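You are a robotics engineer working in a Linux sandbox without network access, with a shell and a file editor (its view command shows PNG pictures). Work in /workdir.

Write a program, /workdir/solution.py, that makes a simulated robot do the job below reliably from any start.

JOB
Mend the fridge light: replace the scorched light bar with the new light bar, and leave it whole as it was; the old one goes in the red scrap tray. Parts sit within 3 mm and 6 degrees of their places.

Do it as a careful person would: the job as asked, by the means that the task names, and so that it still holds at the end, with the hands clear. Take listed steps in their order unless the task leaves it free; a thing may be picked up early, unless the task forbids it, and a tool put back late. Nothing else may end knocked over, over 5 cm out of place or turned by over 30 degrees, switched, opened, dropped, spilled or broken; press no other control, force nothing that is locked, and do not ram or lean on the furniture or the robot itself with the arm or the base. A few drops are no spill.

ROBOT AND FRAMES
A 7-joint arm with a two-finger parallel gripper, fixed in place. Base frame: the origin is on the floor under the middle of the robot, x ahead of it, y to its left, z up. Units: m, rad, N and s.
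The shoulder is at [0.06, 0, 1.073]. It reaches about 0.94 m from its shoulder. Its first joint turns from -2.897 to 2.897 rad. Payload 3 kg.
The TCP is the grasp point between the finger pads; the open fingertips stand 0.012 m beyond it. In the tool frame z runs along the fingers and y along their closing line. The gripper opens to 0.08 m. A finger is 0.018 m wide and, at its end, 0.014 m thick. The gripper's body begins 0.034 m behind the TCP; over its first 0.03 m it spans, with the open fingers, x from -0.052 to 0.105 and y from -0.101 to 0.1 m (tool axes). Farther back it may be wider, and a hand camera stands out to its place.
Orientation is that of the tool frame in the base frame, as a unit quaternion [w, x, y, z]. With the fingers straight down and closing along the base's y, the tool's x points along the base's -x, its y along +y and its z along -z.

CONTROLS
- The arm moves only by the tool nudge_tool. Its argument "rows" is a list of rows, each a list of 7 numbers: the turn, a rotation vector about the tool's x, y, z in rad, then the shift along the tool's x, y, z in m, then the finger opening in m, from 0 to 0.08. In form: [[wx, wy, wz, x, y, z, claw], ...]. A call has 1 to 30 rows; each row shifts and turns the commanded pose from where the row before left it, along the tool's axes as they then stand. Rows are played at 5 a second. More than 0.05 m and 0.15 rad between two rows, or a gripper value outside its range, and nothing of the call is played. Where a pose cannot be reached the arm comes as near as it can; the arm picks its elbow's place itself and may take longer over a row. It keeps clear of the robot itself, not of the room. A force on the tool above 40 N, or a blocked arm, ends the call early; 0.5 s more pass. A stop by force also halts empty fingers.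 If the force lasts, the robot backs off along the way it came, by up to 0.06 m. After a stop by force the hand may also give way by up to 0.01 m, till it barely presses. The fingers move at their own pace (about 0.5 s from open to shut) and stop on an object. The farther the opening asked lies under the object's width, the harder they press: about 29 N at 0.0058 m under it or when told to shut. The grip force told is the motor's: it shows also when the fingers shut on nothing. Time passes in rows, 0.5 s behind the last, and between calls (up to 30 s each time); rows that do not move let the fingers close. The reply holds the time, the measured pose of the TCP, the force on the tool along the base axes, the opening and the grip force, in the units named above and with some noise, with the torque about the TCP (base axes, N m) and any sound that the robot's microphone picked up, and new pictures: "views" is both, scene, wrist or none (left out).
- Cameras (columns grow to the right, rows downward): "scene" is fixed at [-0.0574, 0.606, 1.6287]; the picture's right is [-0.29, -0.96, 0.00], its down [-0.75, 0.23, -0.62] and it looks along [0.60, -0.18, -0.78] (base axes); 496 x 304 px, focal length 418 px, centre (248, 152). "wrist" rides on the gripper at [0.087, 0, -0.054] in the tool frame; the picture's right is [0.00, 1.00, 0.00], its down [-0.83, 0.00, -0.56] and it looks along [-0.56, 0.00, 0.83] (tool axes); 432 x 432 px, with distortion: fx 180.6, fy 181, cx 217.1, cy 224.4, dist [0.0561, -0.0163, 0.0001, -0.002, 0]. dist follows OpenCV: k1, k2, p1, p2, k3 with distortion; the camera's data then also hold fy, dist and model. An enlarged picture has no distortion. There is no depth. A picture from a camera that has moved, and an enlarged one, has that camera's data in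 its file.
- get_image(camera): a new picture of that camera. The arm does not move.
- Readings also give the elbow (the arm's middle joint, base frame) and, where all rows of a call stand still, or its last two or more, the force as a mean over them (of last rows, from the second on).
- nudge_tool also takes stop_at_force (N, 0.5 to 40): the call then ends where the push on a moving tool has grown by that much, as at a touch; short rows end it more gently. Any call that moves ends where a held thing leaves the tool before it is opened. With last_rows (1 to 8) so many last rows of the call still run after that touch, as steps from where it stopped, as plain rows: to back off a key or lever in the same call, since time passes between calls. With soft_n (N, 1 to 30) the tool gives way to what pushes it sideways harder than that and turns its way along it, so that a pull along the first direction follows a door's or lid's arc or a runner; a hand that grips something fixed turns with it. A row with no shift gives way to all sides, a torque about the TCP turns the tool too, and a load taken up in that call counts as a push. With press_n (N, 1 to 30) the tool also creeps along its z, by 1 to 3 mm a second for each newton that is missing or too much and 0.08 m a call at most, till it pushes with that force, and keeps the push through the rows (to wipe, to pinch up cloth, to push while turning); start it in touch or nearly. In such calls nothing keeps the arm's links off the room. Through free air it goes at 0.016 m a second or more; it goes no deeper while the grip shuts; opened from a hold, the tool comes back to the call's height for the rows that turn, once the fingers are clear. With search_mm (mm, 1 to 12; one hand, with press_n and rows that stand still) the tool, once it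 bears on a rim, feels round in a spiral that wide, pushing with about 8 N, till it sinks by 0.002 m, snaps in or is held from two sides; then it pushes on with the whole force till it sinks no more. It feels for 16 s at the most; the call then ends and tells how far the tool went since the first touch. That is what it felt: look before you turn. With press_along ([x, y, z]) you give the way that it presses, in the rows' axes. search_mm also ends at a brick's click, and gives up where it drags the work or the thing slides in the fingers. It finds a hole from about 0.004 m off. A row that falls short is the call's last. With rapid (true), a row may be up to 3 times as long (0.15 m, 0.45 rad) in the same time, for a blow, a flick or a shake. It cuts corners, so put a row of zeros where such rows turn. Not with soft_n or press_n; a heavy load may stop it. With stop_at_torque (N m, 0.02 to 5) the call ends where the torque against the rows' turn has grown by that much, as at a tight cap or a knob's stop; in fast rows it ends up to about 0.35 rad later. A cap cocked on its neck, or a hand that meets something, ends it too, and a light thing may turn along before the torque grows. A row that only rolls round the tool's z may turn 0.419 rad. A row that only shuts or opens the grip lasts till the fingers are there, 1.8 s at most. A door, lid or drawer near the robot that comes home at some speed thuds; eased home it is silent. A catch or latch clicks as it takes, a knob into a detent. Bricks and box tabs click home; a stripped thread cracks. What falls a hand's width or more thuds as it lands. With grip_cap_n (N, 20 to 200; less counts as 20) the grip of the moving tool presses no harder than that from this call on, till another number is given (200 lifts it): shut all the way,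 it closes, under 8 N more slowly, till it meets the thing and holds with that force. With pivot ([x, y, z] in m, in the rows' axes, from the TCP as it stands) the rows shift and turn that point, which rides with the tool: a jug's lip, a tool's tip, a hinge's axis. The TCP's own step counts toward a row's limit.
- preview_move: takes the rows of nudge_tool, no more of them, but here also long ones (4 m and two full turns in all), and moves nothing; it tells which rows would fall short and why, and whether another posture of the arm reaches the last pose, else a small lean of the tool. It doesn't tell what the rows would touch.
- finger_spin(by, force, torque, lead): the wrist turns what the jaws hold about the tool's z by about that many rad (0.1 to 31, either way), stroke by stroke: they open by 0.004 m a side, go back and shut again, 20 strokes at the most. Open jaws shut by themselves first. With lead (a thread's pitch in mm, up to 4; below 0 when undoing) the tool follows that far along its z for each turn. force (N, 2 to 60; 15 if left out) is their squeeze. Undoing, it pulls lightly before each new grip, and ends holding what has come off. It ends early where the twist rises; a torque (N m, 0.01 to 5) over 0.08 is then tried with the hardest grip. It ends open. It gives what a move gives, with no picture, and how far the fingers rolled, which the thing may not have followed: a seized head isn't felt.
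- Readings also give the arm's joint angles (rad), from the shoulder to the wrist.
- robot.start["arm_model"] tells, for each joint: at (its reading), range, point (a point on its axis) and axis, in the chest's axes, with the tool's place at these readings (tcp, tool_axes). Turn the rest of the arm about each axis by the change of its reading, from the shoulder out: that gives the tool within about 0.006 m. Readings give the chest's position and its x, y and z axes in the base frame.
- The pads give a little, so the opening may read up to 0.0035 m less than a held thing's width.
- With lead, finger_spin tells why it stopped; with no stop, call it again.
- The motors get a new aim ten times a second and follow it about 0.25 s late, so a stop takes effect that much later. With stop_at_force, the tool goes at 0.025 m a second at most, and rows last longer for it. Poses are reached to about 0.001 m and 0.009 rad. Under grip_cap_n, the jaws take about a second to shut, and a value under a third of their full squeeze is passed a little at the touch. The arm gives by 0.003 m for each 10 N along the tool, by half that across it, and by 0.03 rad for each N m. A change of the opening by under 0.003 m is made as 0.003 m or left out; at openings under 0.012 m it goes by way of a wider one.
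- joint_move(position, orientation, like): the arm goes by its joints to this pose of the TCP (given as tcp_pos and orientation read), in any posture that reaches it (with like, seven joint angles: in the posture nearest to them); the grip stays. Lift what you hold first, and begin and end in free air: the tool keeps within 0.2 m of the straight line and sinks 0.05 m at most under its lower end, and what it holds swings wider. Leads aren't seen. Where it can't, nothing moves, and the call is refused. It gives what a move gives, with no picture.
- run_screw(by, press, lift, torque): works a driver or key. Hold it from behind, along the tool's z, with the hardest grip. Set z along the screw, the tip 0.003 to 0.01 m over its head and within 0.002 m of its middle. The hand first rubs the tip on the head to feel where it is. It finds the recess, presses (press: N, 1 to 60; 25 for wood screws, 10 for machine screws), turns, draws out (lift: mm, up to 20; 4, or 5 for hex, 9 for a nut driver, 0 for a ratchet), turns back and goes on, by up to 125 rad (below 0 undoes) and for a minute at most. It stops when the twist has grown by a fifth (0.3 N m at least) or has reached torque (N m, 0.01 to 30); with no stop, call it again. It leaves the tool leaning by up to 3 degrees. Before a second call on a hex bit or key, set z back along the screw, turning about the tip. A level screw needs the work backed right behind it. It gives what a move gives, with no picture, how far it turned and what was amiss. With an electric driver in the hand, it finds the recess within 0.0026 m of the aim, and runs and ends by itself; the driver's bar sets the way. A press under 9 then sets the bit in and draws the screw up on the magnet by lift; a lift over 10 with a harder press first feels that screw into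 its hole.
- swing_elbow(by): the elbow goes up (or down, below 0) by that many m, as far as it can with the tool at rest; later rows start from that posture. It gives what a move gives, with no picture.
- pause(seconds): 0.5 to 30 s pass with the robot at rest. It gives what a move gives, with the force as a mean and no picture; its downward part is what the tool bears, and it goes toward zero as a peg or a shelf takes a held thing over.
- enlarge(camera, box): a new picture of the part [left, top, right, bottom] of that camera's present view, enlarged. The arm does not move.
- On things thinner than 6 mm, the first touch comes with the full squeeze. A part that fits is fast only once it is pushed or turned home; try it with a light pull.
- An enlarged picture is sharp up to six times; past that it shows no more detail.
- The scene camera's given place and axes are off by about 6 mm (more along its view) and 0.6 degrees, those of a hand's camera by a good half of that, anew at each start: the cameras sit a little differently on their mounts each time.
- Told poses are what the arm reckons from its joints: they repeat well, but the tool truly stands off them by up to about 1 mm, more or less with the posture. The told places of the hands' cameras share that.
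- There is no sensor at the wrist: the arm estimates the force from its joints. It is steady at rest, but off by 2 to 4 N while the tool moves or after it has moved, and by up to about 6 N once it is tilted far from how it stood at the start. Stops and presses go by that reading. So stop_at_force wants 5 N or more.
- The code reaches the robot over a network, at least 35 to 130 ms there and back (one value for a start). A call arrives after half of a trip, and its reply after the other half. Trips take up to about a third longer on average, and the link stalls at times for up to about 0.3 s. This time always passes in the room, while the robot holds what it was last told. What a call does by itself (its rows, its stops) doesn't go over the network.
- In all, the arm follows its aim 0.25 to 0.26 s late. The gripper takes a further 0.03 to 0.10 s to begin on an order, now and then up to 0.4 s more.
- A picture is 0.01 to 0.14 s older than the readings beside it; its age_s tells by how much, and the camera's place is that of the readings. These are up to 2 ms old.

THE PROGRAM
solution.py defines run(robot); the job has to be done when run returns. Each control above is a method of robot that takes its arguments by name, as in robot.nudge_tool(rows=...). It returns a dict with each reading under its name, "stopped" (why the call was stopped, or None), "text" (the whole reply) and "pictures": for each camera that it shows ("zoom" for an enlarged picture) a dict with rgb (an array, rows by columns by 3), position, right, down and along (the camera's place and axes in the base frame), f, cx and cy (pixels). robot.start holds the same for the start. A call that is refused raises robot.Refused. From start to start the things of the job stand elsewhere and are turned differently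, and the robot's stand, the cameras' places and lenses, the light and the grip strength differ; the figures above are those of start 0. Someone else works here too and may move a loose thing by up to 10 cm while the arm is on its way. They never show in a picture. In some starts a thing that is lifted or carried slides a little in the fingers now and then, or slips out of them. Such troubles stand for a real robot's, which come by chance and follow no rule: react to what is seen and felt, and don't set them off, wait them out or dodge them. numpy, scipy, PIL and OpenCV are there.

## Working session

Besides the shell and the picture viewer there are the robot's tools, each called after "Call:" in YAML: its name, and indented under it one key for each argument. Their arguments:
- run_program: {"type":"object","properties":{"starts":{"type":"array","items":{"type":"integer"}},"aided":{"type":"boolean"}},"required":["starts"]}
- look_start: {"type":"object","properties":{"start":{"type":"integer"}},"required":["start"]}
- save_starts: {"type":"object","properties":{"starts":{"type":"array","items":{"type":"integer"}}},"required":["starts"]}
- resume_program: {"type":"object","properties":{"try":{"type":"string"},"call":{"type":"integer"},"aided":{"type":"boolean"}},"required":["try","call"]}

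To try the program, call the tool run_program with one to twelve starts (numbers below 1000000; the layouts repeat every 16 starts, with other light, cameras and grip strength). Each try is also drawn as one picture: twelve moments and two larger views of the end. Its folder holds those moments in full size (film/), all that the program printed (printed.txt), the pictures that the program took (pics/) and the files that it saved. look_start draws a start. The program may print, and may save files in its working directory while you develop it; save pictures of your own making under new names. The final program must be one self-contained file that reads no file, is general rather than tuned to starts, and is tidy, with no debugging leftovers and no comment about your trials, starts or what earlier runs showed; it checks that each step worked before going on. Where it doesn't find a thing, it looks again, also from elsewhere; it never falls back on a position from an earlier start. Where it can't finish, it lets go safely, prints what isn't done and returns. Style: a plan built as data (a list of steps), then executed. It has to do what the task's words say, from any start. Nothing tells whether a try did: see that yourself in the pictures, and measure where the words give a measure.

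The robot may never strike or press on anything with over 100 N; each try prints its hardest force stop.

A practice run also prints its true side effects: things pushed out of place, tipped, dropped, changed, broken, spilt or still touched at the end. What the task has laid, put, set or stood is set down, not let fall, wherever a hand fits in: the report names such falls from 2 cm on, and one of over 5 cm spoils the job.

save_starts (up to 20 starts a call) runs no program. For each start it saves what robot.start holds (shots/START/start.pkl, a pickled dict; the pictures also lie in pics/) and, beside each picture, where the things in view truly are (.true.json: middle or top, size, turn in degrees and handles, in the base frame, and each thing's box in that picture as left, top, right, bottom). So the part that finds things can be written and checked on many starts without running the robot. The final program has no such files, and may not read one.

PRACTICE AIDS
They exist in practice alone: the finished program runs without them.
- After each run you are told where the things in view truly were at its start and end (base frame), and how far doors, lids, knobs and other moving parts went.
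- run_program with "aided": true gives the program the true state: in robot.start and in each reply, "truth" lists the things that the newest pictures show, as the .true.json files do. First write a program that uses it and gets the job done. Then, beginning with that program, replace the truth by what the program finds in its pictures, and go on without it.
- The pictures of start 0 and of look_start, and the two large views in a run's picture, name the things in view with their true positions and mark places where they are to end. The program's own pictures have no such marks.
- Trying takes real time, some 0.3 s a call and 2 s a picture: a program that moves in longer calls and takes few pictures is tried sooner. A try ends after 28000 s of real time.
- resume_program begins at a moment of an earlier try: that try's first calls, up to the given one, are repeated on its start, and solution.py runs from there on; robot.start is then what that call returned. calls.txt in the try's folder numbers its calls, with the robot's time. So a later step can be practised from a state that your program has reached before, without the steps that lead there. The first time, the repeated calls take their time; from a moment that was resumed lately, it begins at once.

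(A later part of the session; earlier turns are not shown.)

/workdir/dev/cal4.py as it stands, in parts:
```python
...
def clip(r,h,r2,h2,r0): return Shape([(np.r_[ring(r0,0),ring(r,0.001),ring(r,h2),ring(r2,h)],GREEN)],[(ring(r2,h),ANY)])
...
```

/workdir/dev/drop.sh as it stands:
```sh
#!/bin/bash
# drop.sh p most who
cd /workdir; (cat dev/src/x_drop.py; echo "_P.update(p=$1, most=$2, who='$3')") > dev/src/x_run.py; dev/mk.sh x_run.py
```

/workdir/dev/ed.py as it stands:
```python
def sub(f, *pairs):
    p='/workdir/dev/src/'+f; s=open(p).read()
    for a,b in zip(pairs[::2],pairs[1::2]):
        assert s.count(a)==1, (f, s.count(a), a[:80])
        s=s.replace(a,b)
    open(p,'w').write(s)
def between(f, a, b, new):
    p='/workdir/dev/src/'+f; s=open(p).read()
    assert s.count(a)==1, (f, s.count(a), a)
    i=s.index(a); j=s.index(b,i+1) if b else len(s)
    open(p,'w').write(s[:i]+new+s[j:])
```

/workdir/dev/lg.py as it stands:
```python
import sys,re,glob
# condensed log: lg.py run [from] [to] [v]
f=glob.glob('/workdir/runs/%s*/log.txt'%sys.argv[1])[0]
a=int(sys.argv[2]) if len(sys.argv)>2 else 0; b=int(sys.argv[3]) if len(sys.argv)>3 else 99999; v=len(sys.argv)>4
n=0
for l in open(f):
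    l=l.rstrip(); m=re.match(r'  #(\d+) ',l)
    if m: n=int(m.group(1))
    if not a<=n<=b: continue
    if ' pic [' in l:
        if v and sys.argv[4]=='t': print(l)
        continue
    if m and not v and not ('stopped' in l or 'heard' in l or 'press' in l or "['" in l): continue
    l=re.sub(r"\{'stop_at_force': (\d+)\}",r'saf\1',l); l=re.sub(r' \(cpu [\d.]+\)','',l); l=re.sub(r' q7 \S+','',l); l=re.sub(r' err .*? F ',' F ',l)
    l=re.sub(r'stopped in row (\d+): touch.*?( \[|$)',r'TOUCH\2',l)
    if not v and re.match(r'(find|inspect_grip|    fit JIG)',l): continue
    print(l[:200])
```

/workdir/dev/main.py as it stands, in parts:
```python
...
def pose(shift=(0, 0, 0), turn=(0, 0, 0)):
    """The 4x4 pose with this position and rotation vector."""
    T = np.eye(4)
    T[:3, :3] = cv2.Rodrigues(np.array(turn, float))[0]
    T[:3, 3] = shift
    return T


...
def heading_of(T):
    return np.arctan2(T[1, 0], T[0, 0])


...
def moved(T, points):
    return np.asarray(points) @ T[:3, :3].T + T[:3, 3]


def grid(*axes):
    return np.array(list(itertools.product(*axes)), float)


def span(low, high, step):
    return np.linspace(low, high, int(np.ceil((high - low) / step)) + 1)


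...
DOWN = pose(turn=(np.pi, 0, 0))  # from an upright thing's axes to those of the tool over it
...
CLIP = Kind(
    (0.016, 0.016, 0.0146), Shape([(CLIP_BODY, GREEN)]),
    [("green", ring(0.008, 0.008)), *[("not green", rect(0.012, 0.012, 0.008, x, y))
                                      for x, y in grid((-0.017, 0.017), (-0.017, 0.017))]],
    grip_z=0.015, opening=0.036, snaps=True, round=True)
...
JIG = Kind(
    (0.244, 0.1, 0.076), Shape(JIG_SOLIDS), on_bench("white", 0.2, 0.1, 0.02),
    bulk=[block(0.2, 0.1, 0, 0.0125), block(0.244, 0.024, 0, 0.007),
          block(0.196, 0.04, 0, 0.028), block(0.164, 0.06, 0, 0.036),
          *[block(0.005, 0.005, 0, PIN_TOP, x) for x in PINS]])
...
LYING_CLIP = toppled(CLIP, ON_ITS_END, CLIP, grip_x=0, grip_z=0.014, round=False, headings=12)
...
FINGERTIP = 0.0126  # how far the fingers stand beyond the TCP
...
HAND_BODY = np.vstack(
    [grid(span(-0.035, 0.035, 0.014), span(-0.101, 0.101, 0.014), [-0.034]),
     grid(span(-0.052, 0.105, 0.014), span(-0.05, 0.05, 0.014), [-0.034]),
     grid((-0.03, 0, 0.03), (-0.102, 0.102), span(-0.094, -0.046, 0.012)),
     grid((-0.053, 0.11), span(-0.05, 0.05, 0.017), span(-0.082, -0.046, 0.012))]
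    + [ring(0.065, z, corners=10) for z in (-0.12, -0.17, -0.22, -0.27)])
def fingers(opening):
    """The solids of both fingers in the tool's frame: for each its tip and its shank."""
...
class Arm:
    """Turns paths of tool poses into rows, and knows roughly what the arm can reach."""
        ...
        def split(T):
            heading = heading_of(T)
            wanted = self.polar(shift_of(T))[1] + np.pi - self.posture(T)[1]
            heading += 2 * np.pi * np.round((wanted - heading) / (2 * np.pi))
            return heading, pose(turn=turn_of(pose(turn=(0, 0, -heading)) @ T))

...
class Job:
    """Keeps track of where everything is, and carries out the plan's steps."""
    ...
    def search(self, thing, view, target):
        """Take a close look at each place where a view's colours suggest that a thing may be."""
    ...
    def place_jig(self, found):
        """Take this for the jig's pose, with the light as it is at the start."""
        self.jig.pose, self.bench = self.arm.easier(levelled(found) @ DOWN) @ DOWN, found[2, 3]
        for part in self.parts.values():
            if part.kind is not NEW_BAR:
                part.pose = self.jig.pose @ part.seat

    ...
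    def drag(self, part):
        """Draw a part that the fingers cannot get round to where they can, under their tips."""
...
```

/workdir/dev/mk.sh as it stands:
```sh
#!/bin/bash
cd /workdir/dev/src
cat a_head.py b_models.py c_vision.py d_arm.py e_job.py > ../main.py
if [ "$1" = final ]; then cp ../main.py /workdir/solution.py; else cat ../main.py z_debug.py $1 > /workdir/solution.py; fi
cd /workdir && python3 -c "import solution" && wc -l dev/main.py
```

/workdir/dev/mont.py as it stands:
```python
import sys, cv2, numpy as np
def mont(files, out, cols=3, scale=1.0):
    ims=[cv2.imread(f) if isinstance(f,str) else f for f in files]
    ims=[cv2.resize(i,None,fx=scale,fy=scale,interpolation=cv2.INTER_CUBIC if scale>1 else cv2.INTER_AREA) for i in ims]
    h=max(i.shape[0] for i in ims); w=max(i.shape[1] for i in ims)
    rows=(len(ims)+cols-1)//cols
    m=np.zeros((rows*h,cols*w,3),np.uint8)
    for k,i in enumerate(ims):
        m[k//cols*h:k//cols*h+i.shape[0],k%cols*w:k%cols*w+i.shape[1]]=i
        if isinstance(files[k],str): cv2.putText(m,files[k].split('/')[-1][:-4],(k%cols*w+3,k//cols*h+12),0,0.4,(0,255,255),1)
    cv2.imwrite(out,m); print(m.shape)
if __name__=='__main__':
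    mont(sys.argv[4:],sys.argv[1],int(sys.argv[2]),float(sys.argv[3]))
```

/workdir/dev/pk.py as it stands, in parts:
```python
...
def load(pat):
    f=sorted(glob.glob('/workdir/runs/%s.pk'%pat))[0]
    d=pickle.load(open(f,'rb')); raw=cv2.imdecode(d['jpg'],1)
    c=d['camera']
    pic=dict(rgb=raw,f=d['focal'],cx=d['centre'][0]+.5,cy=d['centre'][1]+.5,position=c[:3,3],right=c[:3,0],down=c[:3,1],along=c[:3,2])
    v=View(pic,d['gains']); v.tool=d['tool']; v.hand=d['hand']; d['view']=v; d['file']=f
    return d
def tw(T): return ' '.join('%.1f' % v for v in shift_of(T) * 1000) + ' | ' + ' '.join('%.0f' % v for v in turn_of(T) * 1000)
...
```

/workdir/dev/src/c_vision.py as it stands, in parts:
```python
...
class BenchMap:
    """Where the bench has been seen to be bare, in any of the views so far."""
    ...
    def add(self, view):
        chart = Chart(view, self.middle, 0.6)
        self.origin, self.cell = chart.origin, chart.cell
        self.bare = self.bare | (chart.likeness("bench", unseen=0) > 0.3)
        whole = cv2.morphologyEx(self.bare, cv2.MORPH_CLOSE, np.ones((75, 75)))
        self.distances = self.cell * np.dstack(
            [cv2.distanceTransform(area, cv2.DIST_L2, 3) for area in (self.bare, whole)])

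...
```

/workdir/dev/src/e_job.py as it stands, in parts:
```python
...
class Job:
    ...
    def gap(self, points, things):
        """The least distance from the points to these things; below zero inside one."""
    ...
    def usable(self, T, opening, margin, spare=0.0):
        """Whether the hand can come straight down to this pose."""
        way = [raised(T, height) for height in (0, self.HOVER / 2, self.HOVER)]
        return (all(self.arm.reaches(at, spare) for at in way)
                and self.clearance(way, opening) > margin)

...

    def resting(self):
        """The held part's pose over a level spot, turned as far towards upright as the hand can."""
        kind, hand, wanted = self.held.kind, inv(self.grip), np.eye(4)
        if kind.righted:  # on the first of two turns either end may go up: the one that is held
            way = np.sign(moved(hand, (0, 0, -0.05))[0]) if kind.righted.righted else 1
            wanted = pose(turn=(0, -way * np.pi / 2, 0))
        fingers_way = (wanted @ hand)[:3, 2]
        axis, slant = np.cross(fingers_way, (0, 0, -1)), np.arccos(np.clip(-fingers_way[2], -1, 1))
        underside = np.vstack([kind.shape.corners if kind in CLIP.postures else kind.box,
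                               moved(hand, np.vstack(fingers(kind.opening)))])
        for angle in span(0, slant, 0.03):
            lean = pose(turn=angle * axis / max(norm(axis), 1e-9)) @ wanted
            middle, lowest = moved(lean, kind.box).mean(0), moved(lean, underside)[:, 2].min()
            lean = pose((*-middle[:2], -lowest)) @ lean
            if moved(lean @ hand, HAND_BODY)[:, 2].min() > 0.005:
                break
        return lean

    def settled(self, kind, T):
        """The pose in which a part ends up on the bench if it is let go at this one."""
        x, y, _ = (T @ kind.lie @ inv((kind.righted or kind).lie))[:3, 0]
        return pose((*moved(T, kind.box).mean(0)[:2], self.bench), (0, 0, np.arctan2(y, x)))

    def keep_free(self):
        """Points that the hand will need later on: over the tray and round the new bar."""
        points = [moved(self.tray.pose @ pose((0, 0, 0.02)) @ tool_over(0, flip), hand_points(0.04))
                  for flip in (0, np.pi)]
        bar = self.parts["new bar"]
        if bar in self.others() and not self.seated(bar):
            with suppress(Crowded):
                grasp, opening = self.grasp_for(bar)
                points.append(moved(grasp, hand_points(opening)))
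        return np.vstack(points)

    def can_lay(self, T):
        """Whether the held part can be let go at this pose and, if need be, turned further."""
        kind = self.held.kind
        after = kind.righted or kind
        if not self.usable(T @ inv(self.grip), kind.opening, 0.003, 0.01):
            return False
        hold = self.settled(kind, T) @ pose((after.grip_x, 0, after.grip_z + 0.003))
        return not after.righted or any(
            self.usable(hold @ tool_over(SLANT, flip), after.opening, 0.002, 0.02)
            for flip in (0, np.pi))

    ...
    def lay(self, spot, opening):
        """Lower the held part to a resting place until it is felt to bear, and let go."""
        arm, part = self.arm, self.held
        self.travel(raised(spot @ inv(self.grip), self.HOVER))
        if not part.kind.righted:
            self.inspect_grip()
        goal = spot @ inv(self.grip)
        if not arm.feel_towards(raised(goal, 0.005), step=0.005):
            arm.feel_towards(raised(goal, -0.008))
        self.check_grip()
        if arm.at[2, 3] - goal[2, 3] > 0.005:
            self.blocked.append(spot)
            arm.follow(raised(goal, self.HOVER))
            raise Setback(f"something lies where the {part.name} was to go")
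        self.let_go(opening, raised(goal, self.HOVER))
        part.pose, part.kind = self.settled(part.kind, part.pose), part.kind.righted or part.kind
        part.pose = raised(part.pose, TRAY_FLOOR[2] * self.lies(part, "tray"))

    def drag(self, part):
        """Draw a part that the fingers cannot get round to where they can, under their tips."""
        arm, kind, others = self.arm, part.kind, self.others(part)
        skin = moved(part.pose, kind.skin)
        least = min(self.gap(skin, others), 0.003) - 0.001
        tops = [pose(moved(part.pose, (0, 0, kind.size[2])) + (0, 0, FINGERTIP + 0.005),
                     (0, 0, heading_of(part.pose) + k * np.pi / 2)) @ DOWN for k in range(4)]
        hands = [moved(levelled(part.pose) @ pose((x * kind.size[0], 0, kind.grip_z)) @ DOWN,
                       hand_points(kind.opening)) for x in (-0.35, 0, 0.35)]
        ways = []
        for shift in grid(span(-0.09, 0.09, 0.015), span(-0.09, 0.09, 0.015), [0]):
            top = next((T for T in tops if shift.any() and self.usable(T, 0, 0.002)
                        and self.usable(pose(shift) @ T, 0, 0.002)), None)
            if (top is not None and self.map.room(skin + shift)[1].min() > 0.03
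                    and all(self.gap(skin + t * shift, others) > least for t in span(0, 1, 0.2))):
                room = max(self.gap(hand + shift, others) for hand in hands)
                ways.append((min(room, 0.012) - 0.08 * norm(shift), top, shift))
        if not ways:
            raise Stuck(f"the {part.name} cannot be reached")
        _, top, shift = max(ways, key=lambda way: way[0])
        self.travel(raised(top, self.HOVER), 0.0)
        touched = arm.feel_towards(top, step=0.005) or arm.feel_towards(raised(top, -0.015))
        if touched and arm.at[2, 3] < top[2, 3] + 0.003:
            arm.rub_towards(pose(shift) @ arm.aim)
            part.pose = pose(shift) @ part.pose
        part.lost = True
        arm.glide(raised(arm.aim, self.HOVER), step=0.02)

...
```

```bash
cd /workdir; python3 dev/lg.py 045_start158 95 175 t | cut -c1-260 | sed -E "s/\('(scorched|new|refl|diff|cover|clear|light|jig)[^)]*\)//g" | cut -c1-210 | grep -v "fit CLIP\|fit UPT" | head -90
```

```text
  #95 pic [170, 188, 242, 260]    ('push clip', [0.249, 0.588, 0.748], -79.0, 87) ('push clip', [0.459, 0.651, 0.747], -
    fit LYING_CLIP sup 1.00  at 10.7 -93.1 -0.1 | -0 0 841  moved -0.3 -0.1 -0.1 | -0 0 59
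pick second clip
  #96 t202.3 n3  at 10.1 -93.6 71.2 | 55 184 -2302  F [-0.1, 1.2, 0.2] w48.0/48 g0
  #97 t205.1 n11 saf6 at 11.5 -92.9 19.1 | 54 186 -2302  F [-0.8, 0.0, -0.4] w48.0/48 g0
  #98 t206.9 n5  at 11.5 -93.0 19.1 | 54 186 -2302  F [-0.8, -0.1, -0.1] w14.6/0 g34
  #99 t208.3 n4  at 11.5 -93.2 70.2 | 55 184 -2302  F [-0.1, 1.0, 0.0] w14.6/0 g34
   grip 0.6 0.1 19.1 | -156 0 3138
lay
  #100 t214.4 n21  at -276.6 -126.9 72.9 | 511 231 -2262  F [-0.5, 0.7, 0.8] w14.6/0 g34
  #101 t217.0 n10 saf6 at -277.4 -127.6 26.2 | 511 231 -2262  F [-0.6, 0.9, 0.9] w14.6/0 g34
  #102 t218.8 n7 saf6 at -277.5 -127.7 20.4 | 511 231 -2262  F [-0.6, 0.9, 0.4] w14.6/0 g34 TOUCH
  #103 t220.0 n2  at -277.5 -127.7 20.3 | 511 231 -2262  F [-0.5, 0.9, 0.4] w35.6/36 g0
  #104 t221.2 n3  at -277.4 -127.4 60.2 | 511 231 -2262  F [-0.6, -0.2, -0.1] w35.6/36 g0
  #105 t222.1 n1  at -277.0 -127.5 71.9 | 511 231 -2262  F [-0.8, 0.5, 0.2] w35.6/36 g0
  #106 pic [178, 167, 250, 239]    ('push clip', [0.024, 0.766, 0.748], -80.0, 87) ('push clip', [0.459, 0.651, 0.747], 
    fit LYING_CLIP sup 1.00  at -274.6 -126.4 0.4 | 0 -0 833  moved -0.3 -1.2 0.4 | -0 -0 -11
!! Setback the second clip does not lie right
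move second clip bench
find second clip
  #107 t225.8 n9  at -274.9 -126.3 67.3 | -226 -102 -2298  F [-0.6, 0.0, -1.0] w35.6/36 g0
  #108 pic [179, 207, 251, 279]    ('push clip', [0.024, 0.766, 0.748], -80.0, 87) ('push clip', [0.459, 0.651, 0.747], 
    fit LYING_CLIP sup 1.00  at -274.3 -126.2 -0.1 | 0 -0 834  moved 0.3 -0.1 -0.5 | 0 -0 1
pick second clip
  #109 t228.4 n3  at -274.8 -126.3 67.4 | -226 -102 -2298  F [-0.5, 0.0, -1.1] w35.6/36 g0
  #110 t231.2 n11 saf6 at -275.0 -126.5 16.3 | -226 -102 -2298  F [0.8, -0.8, -0.9] w35.6/36 g0
  #111 t233.0 n5  at -275.0 -126.7 16.2 | -236 -103 -2298  F [0.6, 0.3, -1.2] w14.8/0 g34
  #112 t234.4 n4  at -274.4 -126.7 68.0 | -236 -103 -2300  F [0.3, 0.1, 0.0] w14.8/0 g34
   grip -0.8 0.1 16.3 | -321 -0 -3125
lay
  #113 t237.4 n7  at -279.7 -129.3 69.6 | 481 211 -2274  F [-0.3, -0.1, 1.4] w14.8/0 g34
  #114 t240.1 n10 saf6 at -279.2 -129.4 22.4 | 479 210 -2274  F [-0.8, 1.1, 0.5] w14.8/0 g34
  #115 t241.9 n7 saf6 at -279.5 -129.5 17.1 | 479 210 -2274  F [-1.2, 1.4, 1.1] w14.8/0 g34 TOUCH
  #116 t243.1 n2  at -279.5 -129.5 17.1 | 479 210 -2274  F [-1.1, 1.6, 0.7] w35.8/36 g0
  #117 t244.3 n3  at -279.2 -129.4 56.6 | 479 210 -2274  F [-0.7, 1.3, 0.1] w35.8/36 g0
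  #118 t245.1 n1  at -279.5 -129.1 69.2 | 479 210 -2274  F [-1.2, 0.5, 0.5] w35.8/36 g0
  #119 pic [178, 174, 250, 246]    ('push clip', [0.046, 0.768, 0.747], -161.0, 180) ('push clip', [0.459, 0.651, 0.747]
    fit LYING_CLIP sup 0.22  at -265.1 -114.1 0.0 | -0 -0 -705  moved 15.7 -0.0 0.0 | -0 -0 -1531
!! Setback the second clip does not lie right
move second clip bench
find second clip
hunt
  #120 t253.1 n26  at -202.8 -193.0 360.4 | 85 208 -735  F [-0.7, 1.1, -0.9] w80.0/80 g0
  #121 pic [0, 0, 432, 432]    ('push clip', [0.046, 0.768, 0.747], -161.0, 180) ('push clip', [0.459, 0.651, 0.747], -4
    matches white [[0.35, 0.341, 0.892, -0.604]]
    matches green [[0.286, 0.046, 0.769, 0.0], [0.097, 0.296, 1.249, 0.0], [0.073, -0.266, 1.214, 0.0], [0.068, 0.394, 1.254, 0.0], [0.068, 0.296, 1.292, 0.0], [0.066, 0.359, 1.252, 0.0], [0.066, 0.32
  #122 pic [170, 123, 242, 195]    ('push clip', [0.046, 0.768, 0.747], -161.0, 180) ('push clip', [0.459, 0.651, 0.747]
  #123 t262.7 n30  at -261.5 -109.0 67.9 | 272 -667 753  F [-1.0, -0.7, 0.6] w35.6/36 g0
  #124 t263.7 n2  at -261.6 -108.8 68.4 | 272 -667 753  F [-0.9, -0.7, 0.6] w35.6/36 g0
  #125 pic [183, 238, 269, 324]    ('push clip', [0.046, 0.768, 0.747], -161.0, 180) ('push clip', [0.459, 0.651, 0.747]
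  #126 pic [179, 238, 251, 310]    ('push clip', [0.046, 0.768, 0.747], -161.0, 180) ('push clip', [0.459, 0.651, 0.747]
pick second clip
  #127 t265.9 n3  at -261.0 -109.8 68.4 | 272 -667 753  F [-1.9, 0.3, 0.4] w35.6/36 g0
  #128 t268.8 n11 saf6 at -261.3 -109.8 17.9 | 272 -667 753  F [-1.1, -0.6, 1.5] w35.6/36 g0
  #129 t270.6 n5  at -261.0 -109.5 17.6 | 272 -667 753  F [-1.5, -0.1, 1.4] w14.8/0 g34
  #130 t272.0 n4  at -260.7 -109.1 69.0 | 269 -666 753  F [-1.4, 1.0, -0.1] w14.8/0 g35
   grip -0.2 -0.1 16.8 | -0 -702 -0
lay
  #131 t284.1 n30  at 257.6 -35.9 83.8 | -5 69 87  F [-0.6, 0.1, 0.3] w14.8/0 g34
  #132 t287.7 n15  at 445.0 74.4 67.1 | 38 387 -196  F [0.2, 1.9, -0.7] w14.8/0 g34
  #133 t290.4 n10 saf6 at 445.5 74.7 20.2 | 38 387 -196  F [-0.1, 1.9, -1.1] w14.8/0 g34
  #134 t292.1 n7 saf6 at 445.8 74.6 14.7 | 38 387 -196  F [-0.4, 0.8, 0.5] w14.8/0 g34 TOUCH
  #135 t293.4 n2  at 445.7 74.6 14.7 | 38 387 -196  F [0.0, 1.0, 0.0] w35.8/36 g0
  #136 t294.6 n3  at 445.8 74.4 55.2 | 39 385 -196  F [-0.2, 0.8, -1.1] w35.8/36 g0
  #137 t295.4 n1  at 445.2 74.1 66.3 | 36 386 -196  F [0.0, 1.4, -0.5] w35.8/36 g0
!! Setback the second clip does not lie right
move second clip bench
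find second clip
  #138 t298.7 n13  at 438.0 76.9 69.4 | -69 -699 -188  F [0.5, -1.6, -0.5] w35.8/36 g0
  #139 pic [180, 239, 252, 311]    ('push clip', [0.674, 0.397, 0.748], -143.0, 87) ('push clip', [0.459, 0.651, 0.747],
    fit LYING_CLIP sup 0.66  at 445.1 73.3 -0.2 | -0 0 1268  moved -7.8 1.6 -0.2 | 0 0 -1675
pick second clip
  #140 t305.2 n21  at 444.7 73.6 68.1 | -189 259 1260  F [0.9, -1.5, -1.1] w35.8/36 g0
  #141 t308.0 n11 saf6 at 444.8 72.9 17.0 | -189 259 1260  F [0.0, 0.0, -1.5] w35.8/36 g0
  #142 t309.8 n5  at 444.7 72.9 16.9 | -189 259 1260  F [0.2, 0.1, -1.5] w14.5/0 g34
  #143 t311.2 n4  at 445.2 73.3 68.1 | -190 261 1260  F [-0.6, -0.7, -1.7] w14.5/0 g34
   grip -0.4 -0.1 17.1 | 0 299 0
lay
  #144 t319.4 n30  at -21.4 -134.4 84.7 | 199 -365 971  F [-0.2, 0.7, 0.9] w14.4/0 g34
  #145 t323.5 n17  at -279.8 -144.0 70.3 | 312 -687 807  F [-0.7, 1.1, 1.4] w14.4/0 g34
  #146 t326.1 n10 saf6 at -281.1 -143.0 19.9 | 312 -687 807  F [-0.8, 0.8, 1.2] w14.4/0 g34
  #147 t327.9 n7 saf6 at -281.3 -143.4 15.1 | 310 -688 807  F [-1.6, -0.4, 1.6] w14.4/0 g34 TOUCH
  #148 t329.1 n2  at -281.3 -143.3 15.2 | 310 -688 807  F [-1.1, 0.3, 1.2] w36.4/36 g0
  #149 t330.3 n3  at -281.5 -142.9 56.0 | 312 -687 807  F [-1.2, 0.5, 1.6] w36.4/36 g0
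  #150 t331.1 n1  at -279.4 -144.3 65.7 | 310 -688 807  F [-0.8, 0.2, 1.2] w36.4/36 g0
  #151 pic [177, 233, 249, 305]    ('push clip', [0.017, 0.759, 0.748], -176.0, 87) ('push clip', [0.459, 0.651, 0.747],
    fit LYING_CLIP sup 0.88  at -274.5 -137.4 -0.2 | -0 0 843  moved 0.9 -1.3 -0.2 | -0 0 -3
!! Setback the second clip does not lie right
move second clip bench
find second clip
```

```bash
cd /workdir; cat dev/maps2.py; python3 dev/lg.py 045_start171 0 9999 | grep -v "fit \|matches" | tail -40 | cut -c1-190; cat dev/cv.py
```

```text
import pickle,glob,sys,numpy as np,cv2
sys.path.insert(0,'dev')
import main as m
ims=[]
for run in sorted(glob.glob(sys.argv[1])):
    f=sorted(glob.glob(run+'/fit/*LEAFLET.pk'))
    bm=None
    for p in f[1:4]:
        d=pickle.load(open(p,'rb'))
        if d['jig'] is None: continue
        rgb=cv2.imdecode(d['jpg'],1); cam=d['camera']
        v=m.View(dict(rgb=rgb,f=d['focal'],cx=d['centre'][0]+.5,cy=d['centre'][1]+.5,position=cam[:3,3],right=cam[:3,0],down=cam[:3,1],along=cam[:3,2]),d['gains']); v.hand=d['hand']
        bm=bm or m.BenchMap(m.moved(d['jig'],(0.1,-0.02,0))); bm.add(v)
    im=np.dstack([bm.bare*120,np.uint8((bm.distances[...,1].clip(0,.22)*1100)),bm.bare*0])[::-1]
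    ims.append(cv2.resize(im,(300,300)))
while len(ims)%4: ims.append(ims[0]*0)
cv2.imwrite('pics/bm.png',np.vstack([np.hstack(ims[i:i+4]) for i in range(0,len(ims),4)]))
!! Setback the second clip is not in the hand
move second clip seat
hunt
pick second clip
   grip 0.2 -0.4 15.2 | 0 0 0
fit
   grip 0.4 -0.4 14.6 | -0 17 -0
  #212 t406.6 n6 saf6 at -55.8 0.1 72.8 | -4 16 3  F [-1.6, 0.3, -1.3] w14.9/0 g34 TOUCH
  #213 t408.3 n6 {'press_n': 27} at -55.8 0.2 71.4 | 0 20 3  F [-7.8, -13.4, 27.9] w14.9/0 g34  ['heard: snap']
move first clip seat
pick first clip
   grip -0.0 -0.4 15.6 | -0 -0 -0
fit
   grip -0.2 -0.4 14.8 | -0 10 0
  #228 t431.5 n6 saf6 at 55.9 -0.2 73.2 | 3 8 -0  F [-1.4, -1.0, -0.9] w15.2/0 g34 TOUCH
  #229 t433.3 n6 {'press_n': 27} at 55.6 -0.5 71.7 | 7 10 3  F [-8.4, -10.0, 27.7] w15.2/0 g34  ['heard: snap']
move diffuser seat
pick diffuser
   grip -0.2 -0.4 16.8 | 0 1 0
fit
   grip 0.2 -0.4 16.7 | -0 -1 0
  #244 t456.7 n6 saf6 at -0.6 0.6 72.4 | 1 1 -3  F [0.1, 0.6, -1.3] w25.1/0 g34 TOUCH
move cover seat
pick cover
   grip -0.3 -0.4 32.5 | 0 -3 -0
fit
  #255 t471.4 n13  at -39.9 -109.2 110.6 | -1 1 4  F [-2.3, 0.3, -1.4] w0.0/0 g24 stopped in row 5: the held thing left the tool; the commanded pose is now the measured one
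!! Setback the arm was stopped on its way
move cover seat
  #256 t472.7 n2  at -40.1 -109.0 110.4 | -0 0 4  F [-2.4, 1.6, -1.4] w74.1/74 g0  ['heard: thud, thud']
!! Setback the cover is not in the hand
move cover seat
hunt
    scour 3.8 s
    scour 4.3 s
    scour 4.0 s
    scour 3.9 s
    scour 3.8 s
!! Stuck could not find the cover
withdraw
import sys,re,glob
# compact story of one part: truth after each picture (when changed), accepted fits, events
key=sys.argv[2] if len(sys.argv)>2 else 'light cover'
a=int(sys.argv[3]) if len(sys.argv)>3 else 0
for f in sorted(glob.glob('/workdir/runs/%s/log.txt'%sys.argv[1])):
    print('==',f.split('/')[-2]); last=None; out=[]; n=0
    for l in open(f):
        m=re.match(r'  #(\d+) ',l)
        if m: n=int(m.group(1))
        if n<a: continue
        if l.startswith('DROP'): print(' '.join(out)); out=['#%d'%n,l.split('|')[0].strip().replace('DROP cover','DROP')]; last=None
        elif ' pic [' in l:
            t=re.search(r"\('%s', \[([^\]]*)\], ([^,]*), (\d+)\)"%key,l)
            if t:
                s='<z%d t%s>'%(round(float(t.group(1).split(',')[2])*1000)-740,t.group(3))
                if s!=last and float(t.group(1).split(',')[2])<0.83: out.append(s); last=s
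        elif re.match('(pick|lay|fit|drag|scour|hunt)',l): out.append(l.split()[0])
        elif l.startswith('!!') and 'on its way' not in l and 'not in the hand' not in l and 'lie right' not in l: out.append('!!'+l[10:50].strip()+'!!')
    print(' '.join(out))
```

```bash
cd /workdir; python3 dev/maps2.py "runs/045*"; ls runs/045_start171 runs/045_start171/film; grep -n "#25[3-6]" runs/045_start171/log.txt | cut -c1-250
```

```text
runs/045_start171:
calls.txt
film
film.png
fit
log.txt
pics
printed.txt
solution.py

runs/045_start171/film:
00_0s.png
01_24s.png
02_59s.png
03_85s.png
04_111s.png
05_147s.png
06_185s.png
07_239s.png
08_299s.png
09_371s.png
10_457s.png
11_557s.png
465:  #253 t468.6 n5  at -50.2 -136.8 32.6 | -1 1 4  err -0.3 0.5 0.5 | -1 -3 2  F [0.5, -0.7, -1.3] w50.5/0 g34 q7 0.00,0.72,0.68  
466:  #254 t469.9 n4  at -50.7 -137.0 84.4 | -1 1 4  err -0.8 0.3 0.3 | -1 -3 2  F [-2.0, 0.3, -4.0] w50.5/0 g34 q7 -0.04,0.78,0.75  
469:  #255 t471.4 n13  at -39.9 -109.2 110.6 | -1 1 4  err -39.7 -109.0 0.2 | -1 4 4  F [-2.3, 0.3, -1.4] w0.0/0 g24 q7 -0.10,0.83,0.79 stopped in row 5: the held thing left the tool; the commanded pose is now the measured one 
472:  #256 t472.7 n2  at -40.1 -109.0 110.4 | -0 0 4  err -2.4 -6.0 -0.2 | 0 -2 2  F [-2.4, 1.6, -1.4] w74.1/74 g0 q7 -0.10,0.83,0.79  ['heard: thud, thud']
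```

View /workdir/pics/bm.png

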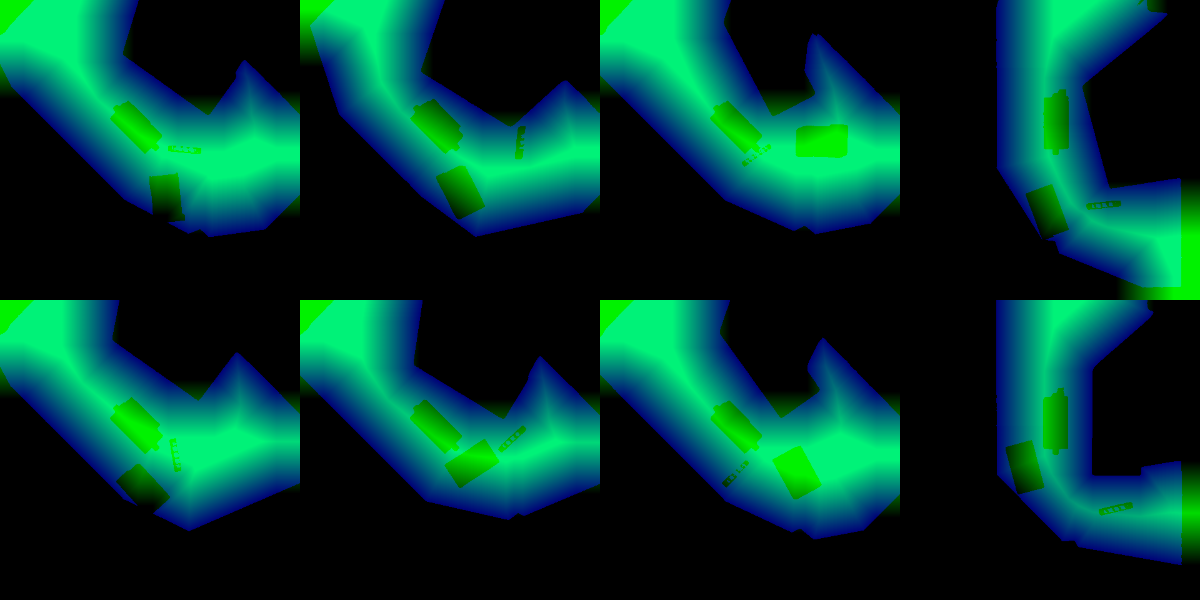

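View /workdir/runs/045_start171/film/10_457s.png

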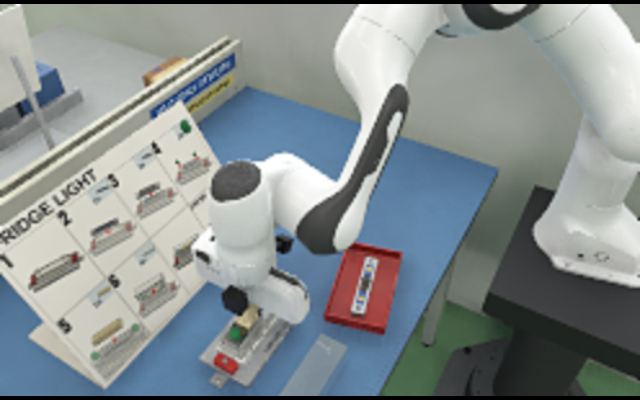

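```bash
cd /workdir; for r in runs/04[1235]_*; do python3 - "$r" <<'E'
import sys,re
try: L=open(sys.argv[1]+'/log.txt').read().split('\n')
except: sys.exit()
for i,l in enumerate(L):
    if 'held thing left' in l:
        mv=[x for x in L[:i] if x.startswith('move')][-1]
        sim=any(x.startswith('DROP') for x in L[max(0,i-3):i+1])
        if not sim: print(sys.argv[1][5:], mv.split(' (')[0], re.search(r'at (.*?) \|',l).group(1), [x for x in L[i:i+6] if 'heard' in x][:1] and 'thud')
E
done
```

```text
041_start105 move diffuser seat 224.2 -61.9 67.5 []
041_start127 move cover bench -0.7 -114.9 109.8 []
041_start138 move new bar seat 180.0 96.4 68.4 []
042_start128 move second clip seat -93.1 -89.4 93.0 []
042_start135 move first clip seat 263.1 74.7 62.3 []
042_start153 move second clip seat 57.2 -55.9 93.3 []
045_start163 move diffuser seat -111.4 -99.5 110.3 []
045_start168 move scorched bar tray -0.1 0.0 95.7 []
045_start171 move cover seat -39.9 -109.2 110.6 thud
```

```bash
cd /workdir; python3 dev/lg.py 045_start161 0 9999 | grep -v "matches" | tail -22 | cut -c1-170; ls runs/045_start161/fit | tail -5; python3 dev/mont.py pics/m1.png 2 1 $(ls runs/045_start161/fit/*CLIP.jpg | tail -1) $(ls runs/045_start161/film/* | tail -1)
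```

```text
  #49 t108.7 n7 saf6 at -188.6 -74.8 17.3 | -4 9 -1  F [-2.0, 1.1, 0.7] w25.2/0 g31 TOUCH
    fit DIFFUSER sup 1.00  at -188.2 -74.8 -0.3 | -0 -0 -2  moved -0.9 0.4 -0.3 | -0 -0 -1
move first clip bench
    fit CLIP sup 1.00  at 55.9 0.1 56.0 | 0 0 0  moved -0.1 0.0 -0.0 | 0 -0 0
pick first clip
  #59 t122.5 n6  at 55.0 -0.1 87.0 | 3 -3 2  F [-1.2, 0.0, -0.9] w15.3/0 g31  ['heard: pop']
   grip -0.5 0.4 14.6 | 0 -3 -0
lay
DROP first clip 108.9 -50.2 78.3 | 0 2 0
!! Setback the arm was stopped on its way
move first clip bench
!! Setback the first clip is not in the hand
move first clip bench
hunt
    fit LEAFLET sup 1.00  at -128.2 196.0 -0.0 | -0 0 -300  moved 9.3 1.1 -0.0 | -0 0 -15
    fit CLIP sup 0.24  at 108.6 -17.5 -0.0 | 0 0 787  moved 2.5 1.7 -0.0 | 0 0 -0
    fit UPTURNED_CLIP sup 0.22  at 108.8 -17.1 -0.0 | 0 -0 787  moved 2.9 1.8 -0.0 | 0 -0 -0
    fit LYING_CLIP sup 0.68  at 109.1 -18.0 -0.0 | -0 -0 -2934  moved 2.5 0.9 -0.0 | 0 0 2561
!! Crowded the first clip cannot be reached
drag first clip
!! Stuck the first clip cannot be reached
withdraw
066_21_CLIP.pk
066_22_UPTURNED_CLIP.jpg
066_22_UPTURNED_CLIP.pk
066_23_LYING_CLIP.jpg
066_23_LYING_CLIP.pk
(432, 1280, 3)
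```

View /workdir/pics/m1.png

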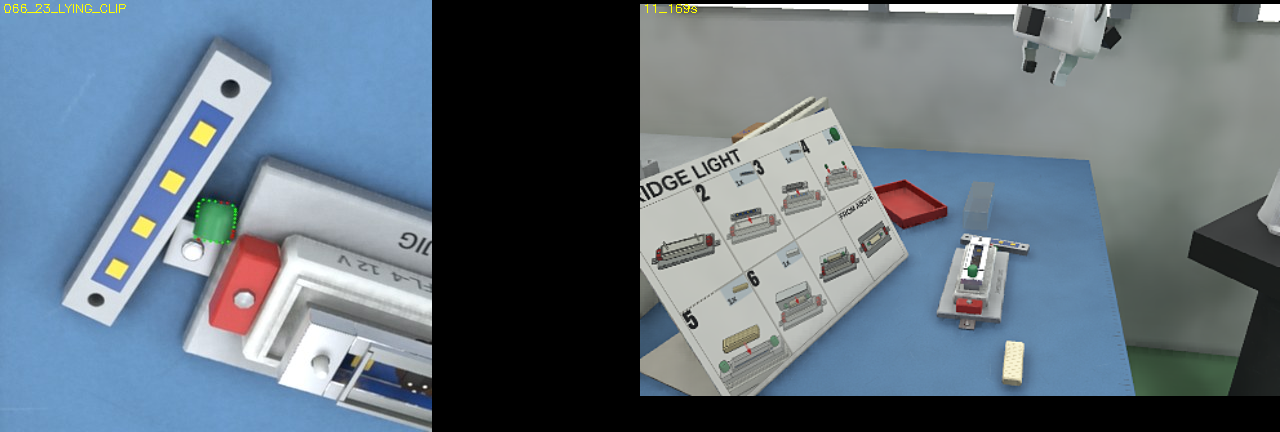

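```bash
cd /workdir; cp -r dev/src dev/src_v7; PYTHONPATH=dev python3 - <<'E'
from ed import *
between('e_job.py', '    def resting(self):', '    def keep_free(self):', '''    def resting(self):
        """The held part's pose over a level spot.

        A toppled part gets a quarter turn, if the hand can lean far enough for it to stay so.
        """
        kind, hand, way = self.held.kind, inv(self.grip), 0
        if kind.righted:  # on the first of two turns either end may go up: the one that is held
            way = np.sign(moved(hand, (0, 0, -0.05))[0]) if kind.righted.righted else 1
        underside = np.vstack([kind.shape.corners if kind in CLIP.postures else kind.box,
                               moved(hand, np.vstack(fingers(kind.opening)))])
        for wanted in (pose(turn=(0, -way * np.pi / 2, 0)), np.eye(4)):
            pointing = (wanted @ hand)[:3, 2]
            axis = np.cross(pointing, (0, 0, -1))
            for short in span(0, np.arccos(np.clip(-pointing[2], -1, 1)), 0.03):
                lean = pose(turn=short * axis / max(norm(axis), 1e-9)) @ wanted
                middle, lowest = moved(lean, kind.box).mean(0), moved(lean, underside)[:, 2].min()
                lean = pose((*-middle[:2], -lowest)) @ lean
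                if moved(lean @ hand, HAND_BODY)[:, 2].min() > 0.005:
                    break
            if short < 0.85 * np.arctan2(kind.size[2], kind.size[0]):
                break
        return lean

    def settled(self, kind, T):
        """The kind and pose that a part ends up with on the bench if it is let go at this pose."""
        after = kind.righted if kind.righted and abs(T[2, 0]) > 0.3 else kind
        x, y, _ = (T @ kind.lie @ inv(after.lie))[:3, 0]
        return after, pose((*moved(T, kind.box).mean(0)[:2], self.bench), (0, 0, np.arctan2(y, x)))

''')
sub('e_job.py', '''        after = kind.righted or kind
        if not self.usable(T @ inv(self.grip), kind.opening, 0.003, 0.01):
            return False
        hold = self.settled(kind, T) @ pose((after.grip_x, 0, after.grip_z + 0.003))
''', '''        if not self.usable(T @ inv(self.grip), kind.opening, 0.003, 0.01):
            return False
        after, rest = self.settled(kind, T)
        hold = rest @ pose((after.grip_x, 0, after.grip_z + 0.003))
''', '''        after = kind.righted or kind
        offsets =''', '''        after, _ = self.settled(kind, lean)
        offsets =''',
'''        part.pose, part.kind = self.settled(part.kind, part.pose), part.kind.righted or part.kind
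''', '''        part.kind, part.pose = self.settled(part.kind, part.pose)
''',
'''        tops = [pose(moved(part.pose, (0, 0, kind.size[2])) + (0, 0, FINGERTIP + 0.005),
                     (0, 0, heading_of(part.pose) + k * np.pi / 2)) @ DOWN for k in range(4)]
''', '''        over = pose(moved(part.pose, (0, 0, kind.size[2])), (0, 0, heading_of(part.pose)))
        tops = [over @ pose((x, y, FINGERTIP + 0.005), (0, 0, turn)) @ DOWN for x, y, turn in
                grid((0, 0.005, -0.005), (0, 0.005, -0.005), np.arange(12) * np.pi / 6)]
        tops = [T for T in tops if self.usable(T, 0, 0.002)][:12]
''',
'''            top = next((T for T in tops if shift.any() and self.usable(T, 0, 0.002)
                        and self.usable(pose(shift) @ T, 0, 0.002)), None)
            if (top is not None and self.map.room(skin + shift)[1].min() > 0.03
                    and all(self.gap(skin + t * shift, others) > least for t in span(0, 1, 0.2))):
                room = max(self.gap(hand + shift, others) for hand in hands)
                ways.append((min(room, 0.012) - 0.08 * norm(shift), top, shift))
''', '''            if (shift.any() and self.map.room(skin + shift)[1].min() > 0.03
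                    and all(self.gap(skin + t * shift, others) > least for t in span(0, 1, 0.2))):
                room = max(self.gap(hand + shift, others) for hand in hands)
                ways += [(min(room, 0.012) - 0.08 * norm(shift), top, shift)
                         for top in tops if self.usable(pose(shift) @ top, 0, 0.002)]
''')
E
dev/mk.sh; ls shots | tr '\n' ' '; ls runs/045_start161/fit/*.pk | sed 's/.*\///' | tr '\n' ' '; cat dev/pk.py
```

```text
1555 dev/main.py
0 1 10 11 12 13 14 15 2 3 4 5 6 7 8 9 002_1_LEAFLET.pk 003_2_COVERED_JIG.pk 015_3_LEAFLET.pk 017_4_LEAFLET.pk 019_5_LEAFLET.pk 021_6_LEAFLET.pk 022_7_TRAY.pk 023_8_NEW_BAR.pk 025_10_COVER.pk 025_9_JIG.pk 032_11_COVER.pk 032_12_COVER.pk 038_13_COVER.pk 040_14_JIG.pk 040_15_DIFFUSER.pk 047_16_DIFFUSER.pk 053_17_DIFFUSER.pk 055_18_JIG.pk 055_19_CLIP.pk 065_20_LEAFLET.pk 066_21_CLIP.pk 066_22_UPTURNED_CLIP.pk 066_23_LYING_CLIP.pk import sys,pickle,glob,cv2,numpy as np
sys.path.insert(0,'/workdir/dev')
import main as M
from main import *
def load(pat):
    f=sorted(glob.glob('/workdir/runs/%s.pk'%pat))[0]
    d=pickle.load(open(f,'rb')); raw=cv2.imdecode(d['jpg'],1)
    c=d['camera']
    pic=dict(rgb=raw,f=d['focal'],cx=d['centre'][0]+.5,cy=d['centre'][1]+.5,position=c[:3,3],right=c[:3,0],down=c[:3,1],along=c[:3,2])
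    v=View(pic,d['gains']); v.tool=d['tool']; v.hand=d['hand']; d['view']=v; d['file']=f
    return d
def tw(T): return ' '.join('%.1f' % v for v in shift_of(T) * 1000) + ' | ' + ' '.join('%.0f' % v for v in turn_of(T) * 1000)
def draw(view, shape, T, hidden, s=2, dots=True):
    im=np.clip(view.rgb,0,255).astype(np.uint8)[:,:,::-1].copy()
    im=cv2.resize(im,None,fx=s,fy=s,interpolation=cv2.INTER_CUBIC)
    if dots:
        c=moved(inv(view.camera)@T,shape.corners)
        i,j,t,normal,tint=edge_samples(view,shape,c,view.screens(hidden))
        at=view.pixels(c[i]+t*(c[j]-c[i]))
        if len(i):
            off,found=nearest_edges(view,at,normal,tint,2.0)
            for a,o,g in zip(at,off,found):
                cv2.circle(im,tuple(((a+.5)*s*16-8).astype(int).tolist()),20,(0,255,0) if g and abs(o)<1.3 else (0,0,255) if g else (255,0,255),-1,cv2.LINE_AA,4)
    return im
```

```bash
cd /workdir/dev; cat > t14.py <<'E'
from pk import *
import time
class R: pass
r=R(); r.start=pickle.load(open('/workdir/shots/1/start.pkl','rb'))
j=Job(r)
d=load('045_start161/fit/066_23*'); j.jig.pose=d['jig']; j.jig.kind=JIG; j.place_jig(d['jig'])
j.tray.pose=load('045_start161/fit/022_7*')['T']; j.parts['new bar'].pose=load('045_start161/fit/023_8*')['T']
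j.parts['cover'].pose=load('045_start161/fit/038_13*')['T']; j.parts['diffuser'].pose=load('045_start161/fit/053_17*')['T']
j.leaflet.pose=load('045_start161/fit/065_20*')['T']
c=j.parts['first clip']; c.kind=LYING_CLIP; c.pose=d['T']
j.map=BenchMap(moved(j.jig.pose,(0.1,-0.02,0)))
for k in ('015','017','019'): j.map.add(load('045_start161/fit/%s*'%k)['view'])
def travel(goal,opening=None): print('go',tw(inv(j.jig.pose)@goal@DOWN))
j.travel=travel
j.arm.feel_towards=lambda T,step=0: (setattr(j.arm,'aim',T),True)[1]
Arm.at=property(lambda s:s.aim)
j.arm.rub_towards=lambda T: print('rub',tw(inv(j.jig.pose)@T@DOWN))
j.arm.glide=lambda *a,**k:None
t=time.time()
try: j.drag(c)
except Stuck as e: print(e)
print(time.time()-t, tw(inv(j.jig.pose)@j.parts['new bar'].pose))
E
python3 t14.py
```

```text
go 110.2 -22.9 85.6 | 0 0 -840
rub 163.4 -97.0 33.6 | 0 0 -840
4.529155969619751 134.1 -20.0 -0.2 | -1 1 1386
```

```bash
cd /workdir; PYTHONPATH=dev python3 - <<'E'
from ed import *
sub('e_job.py', '''        least = min(self.gap(skin, others), 0.003) - 0.001
''', '''        least = [(other, min(self.gap(skin, [other]), 0.002) - 0.002) for other in others]
''', '''            if (shift.any() and self.map.room(skin + shift)[1].min() > 0.03
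                    and all(self.gap(skin + t * shift, others) > least for t in span(0, 1, 0.2))):
''', '''            swept = np.vstack([skin + t * shift for t in span(0, 1, 0.1)])
            if (shift.any() and self.map.room(skin + shift)[1].min() > 0.03
                    and all(self.gap(swept, [other]) > gap for other, gap in least)):
''')
E
dev/mk.sh; cd dev; python3 t14.py
```

```text
1556 dev/main.py
go 110.2 -22.9 85.6 | 0 0 -840
rub 89.2 -129.0 33.6 | 0 0 -840
1.5882971286773682 134.1 -20.0 -0.2 | -1 1 1386
```

```bash
cd /workdir; dev/drop.sh 0.8 2 "clip"
```

```text
1556 dev/main.py
```

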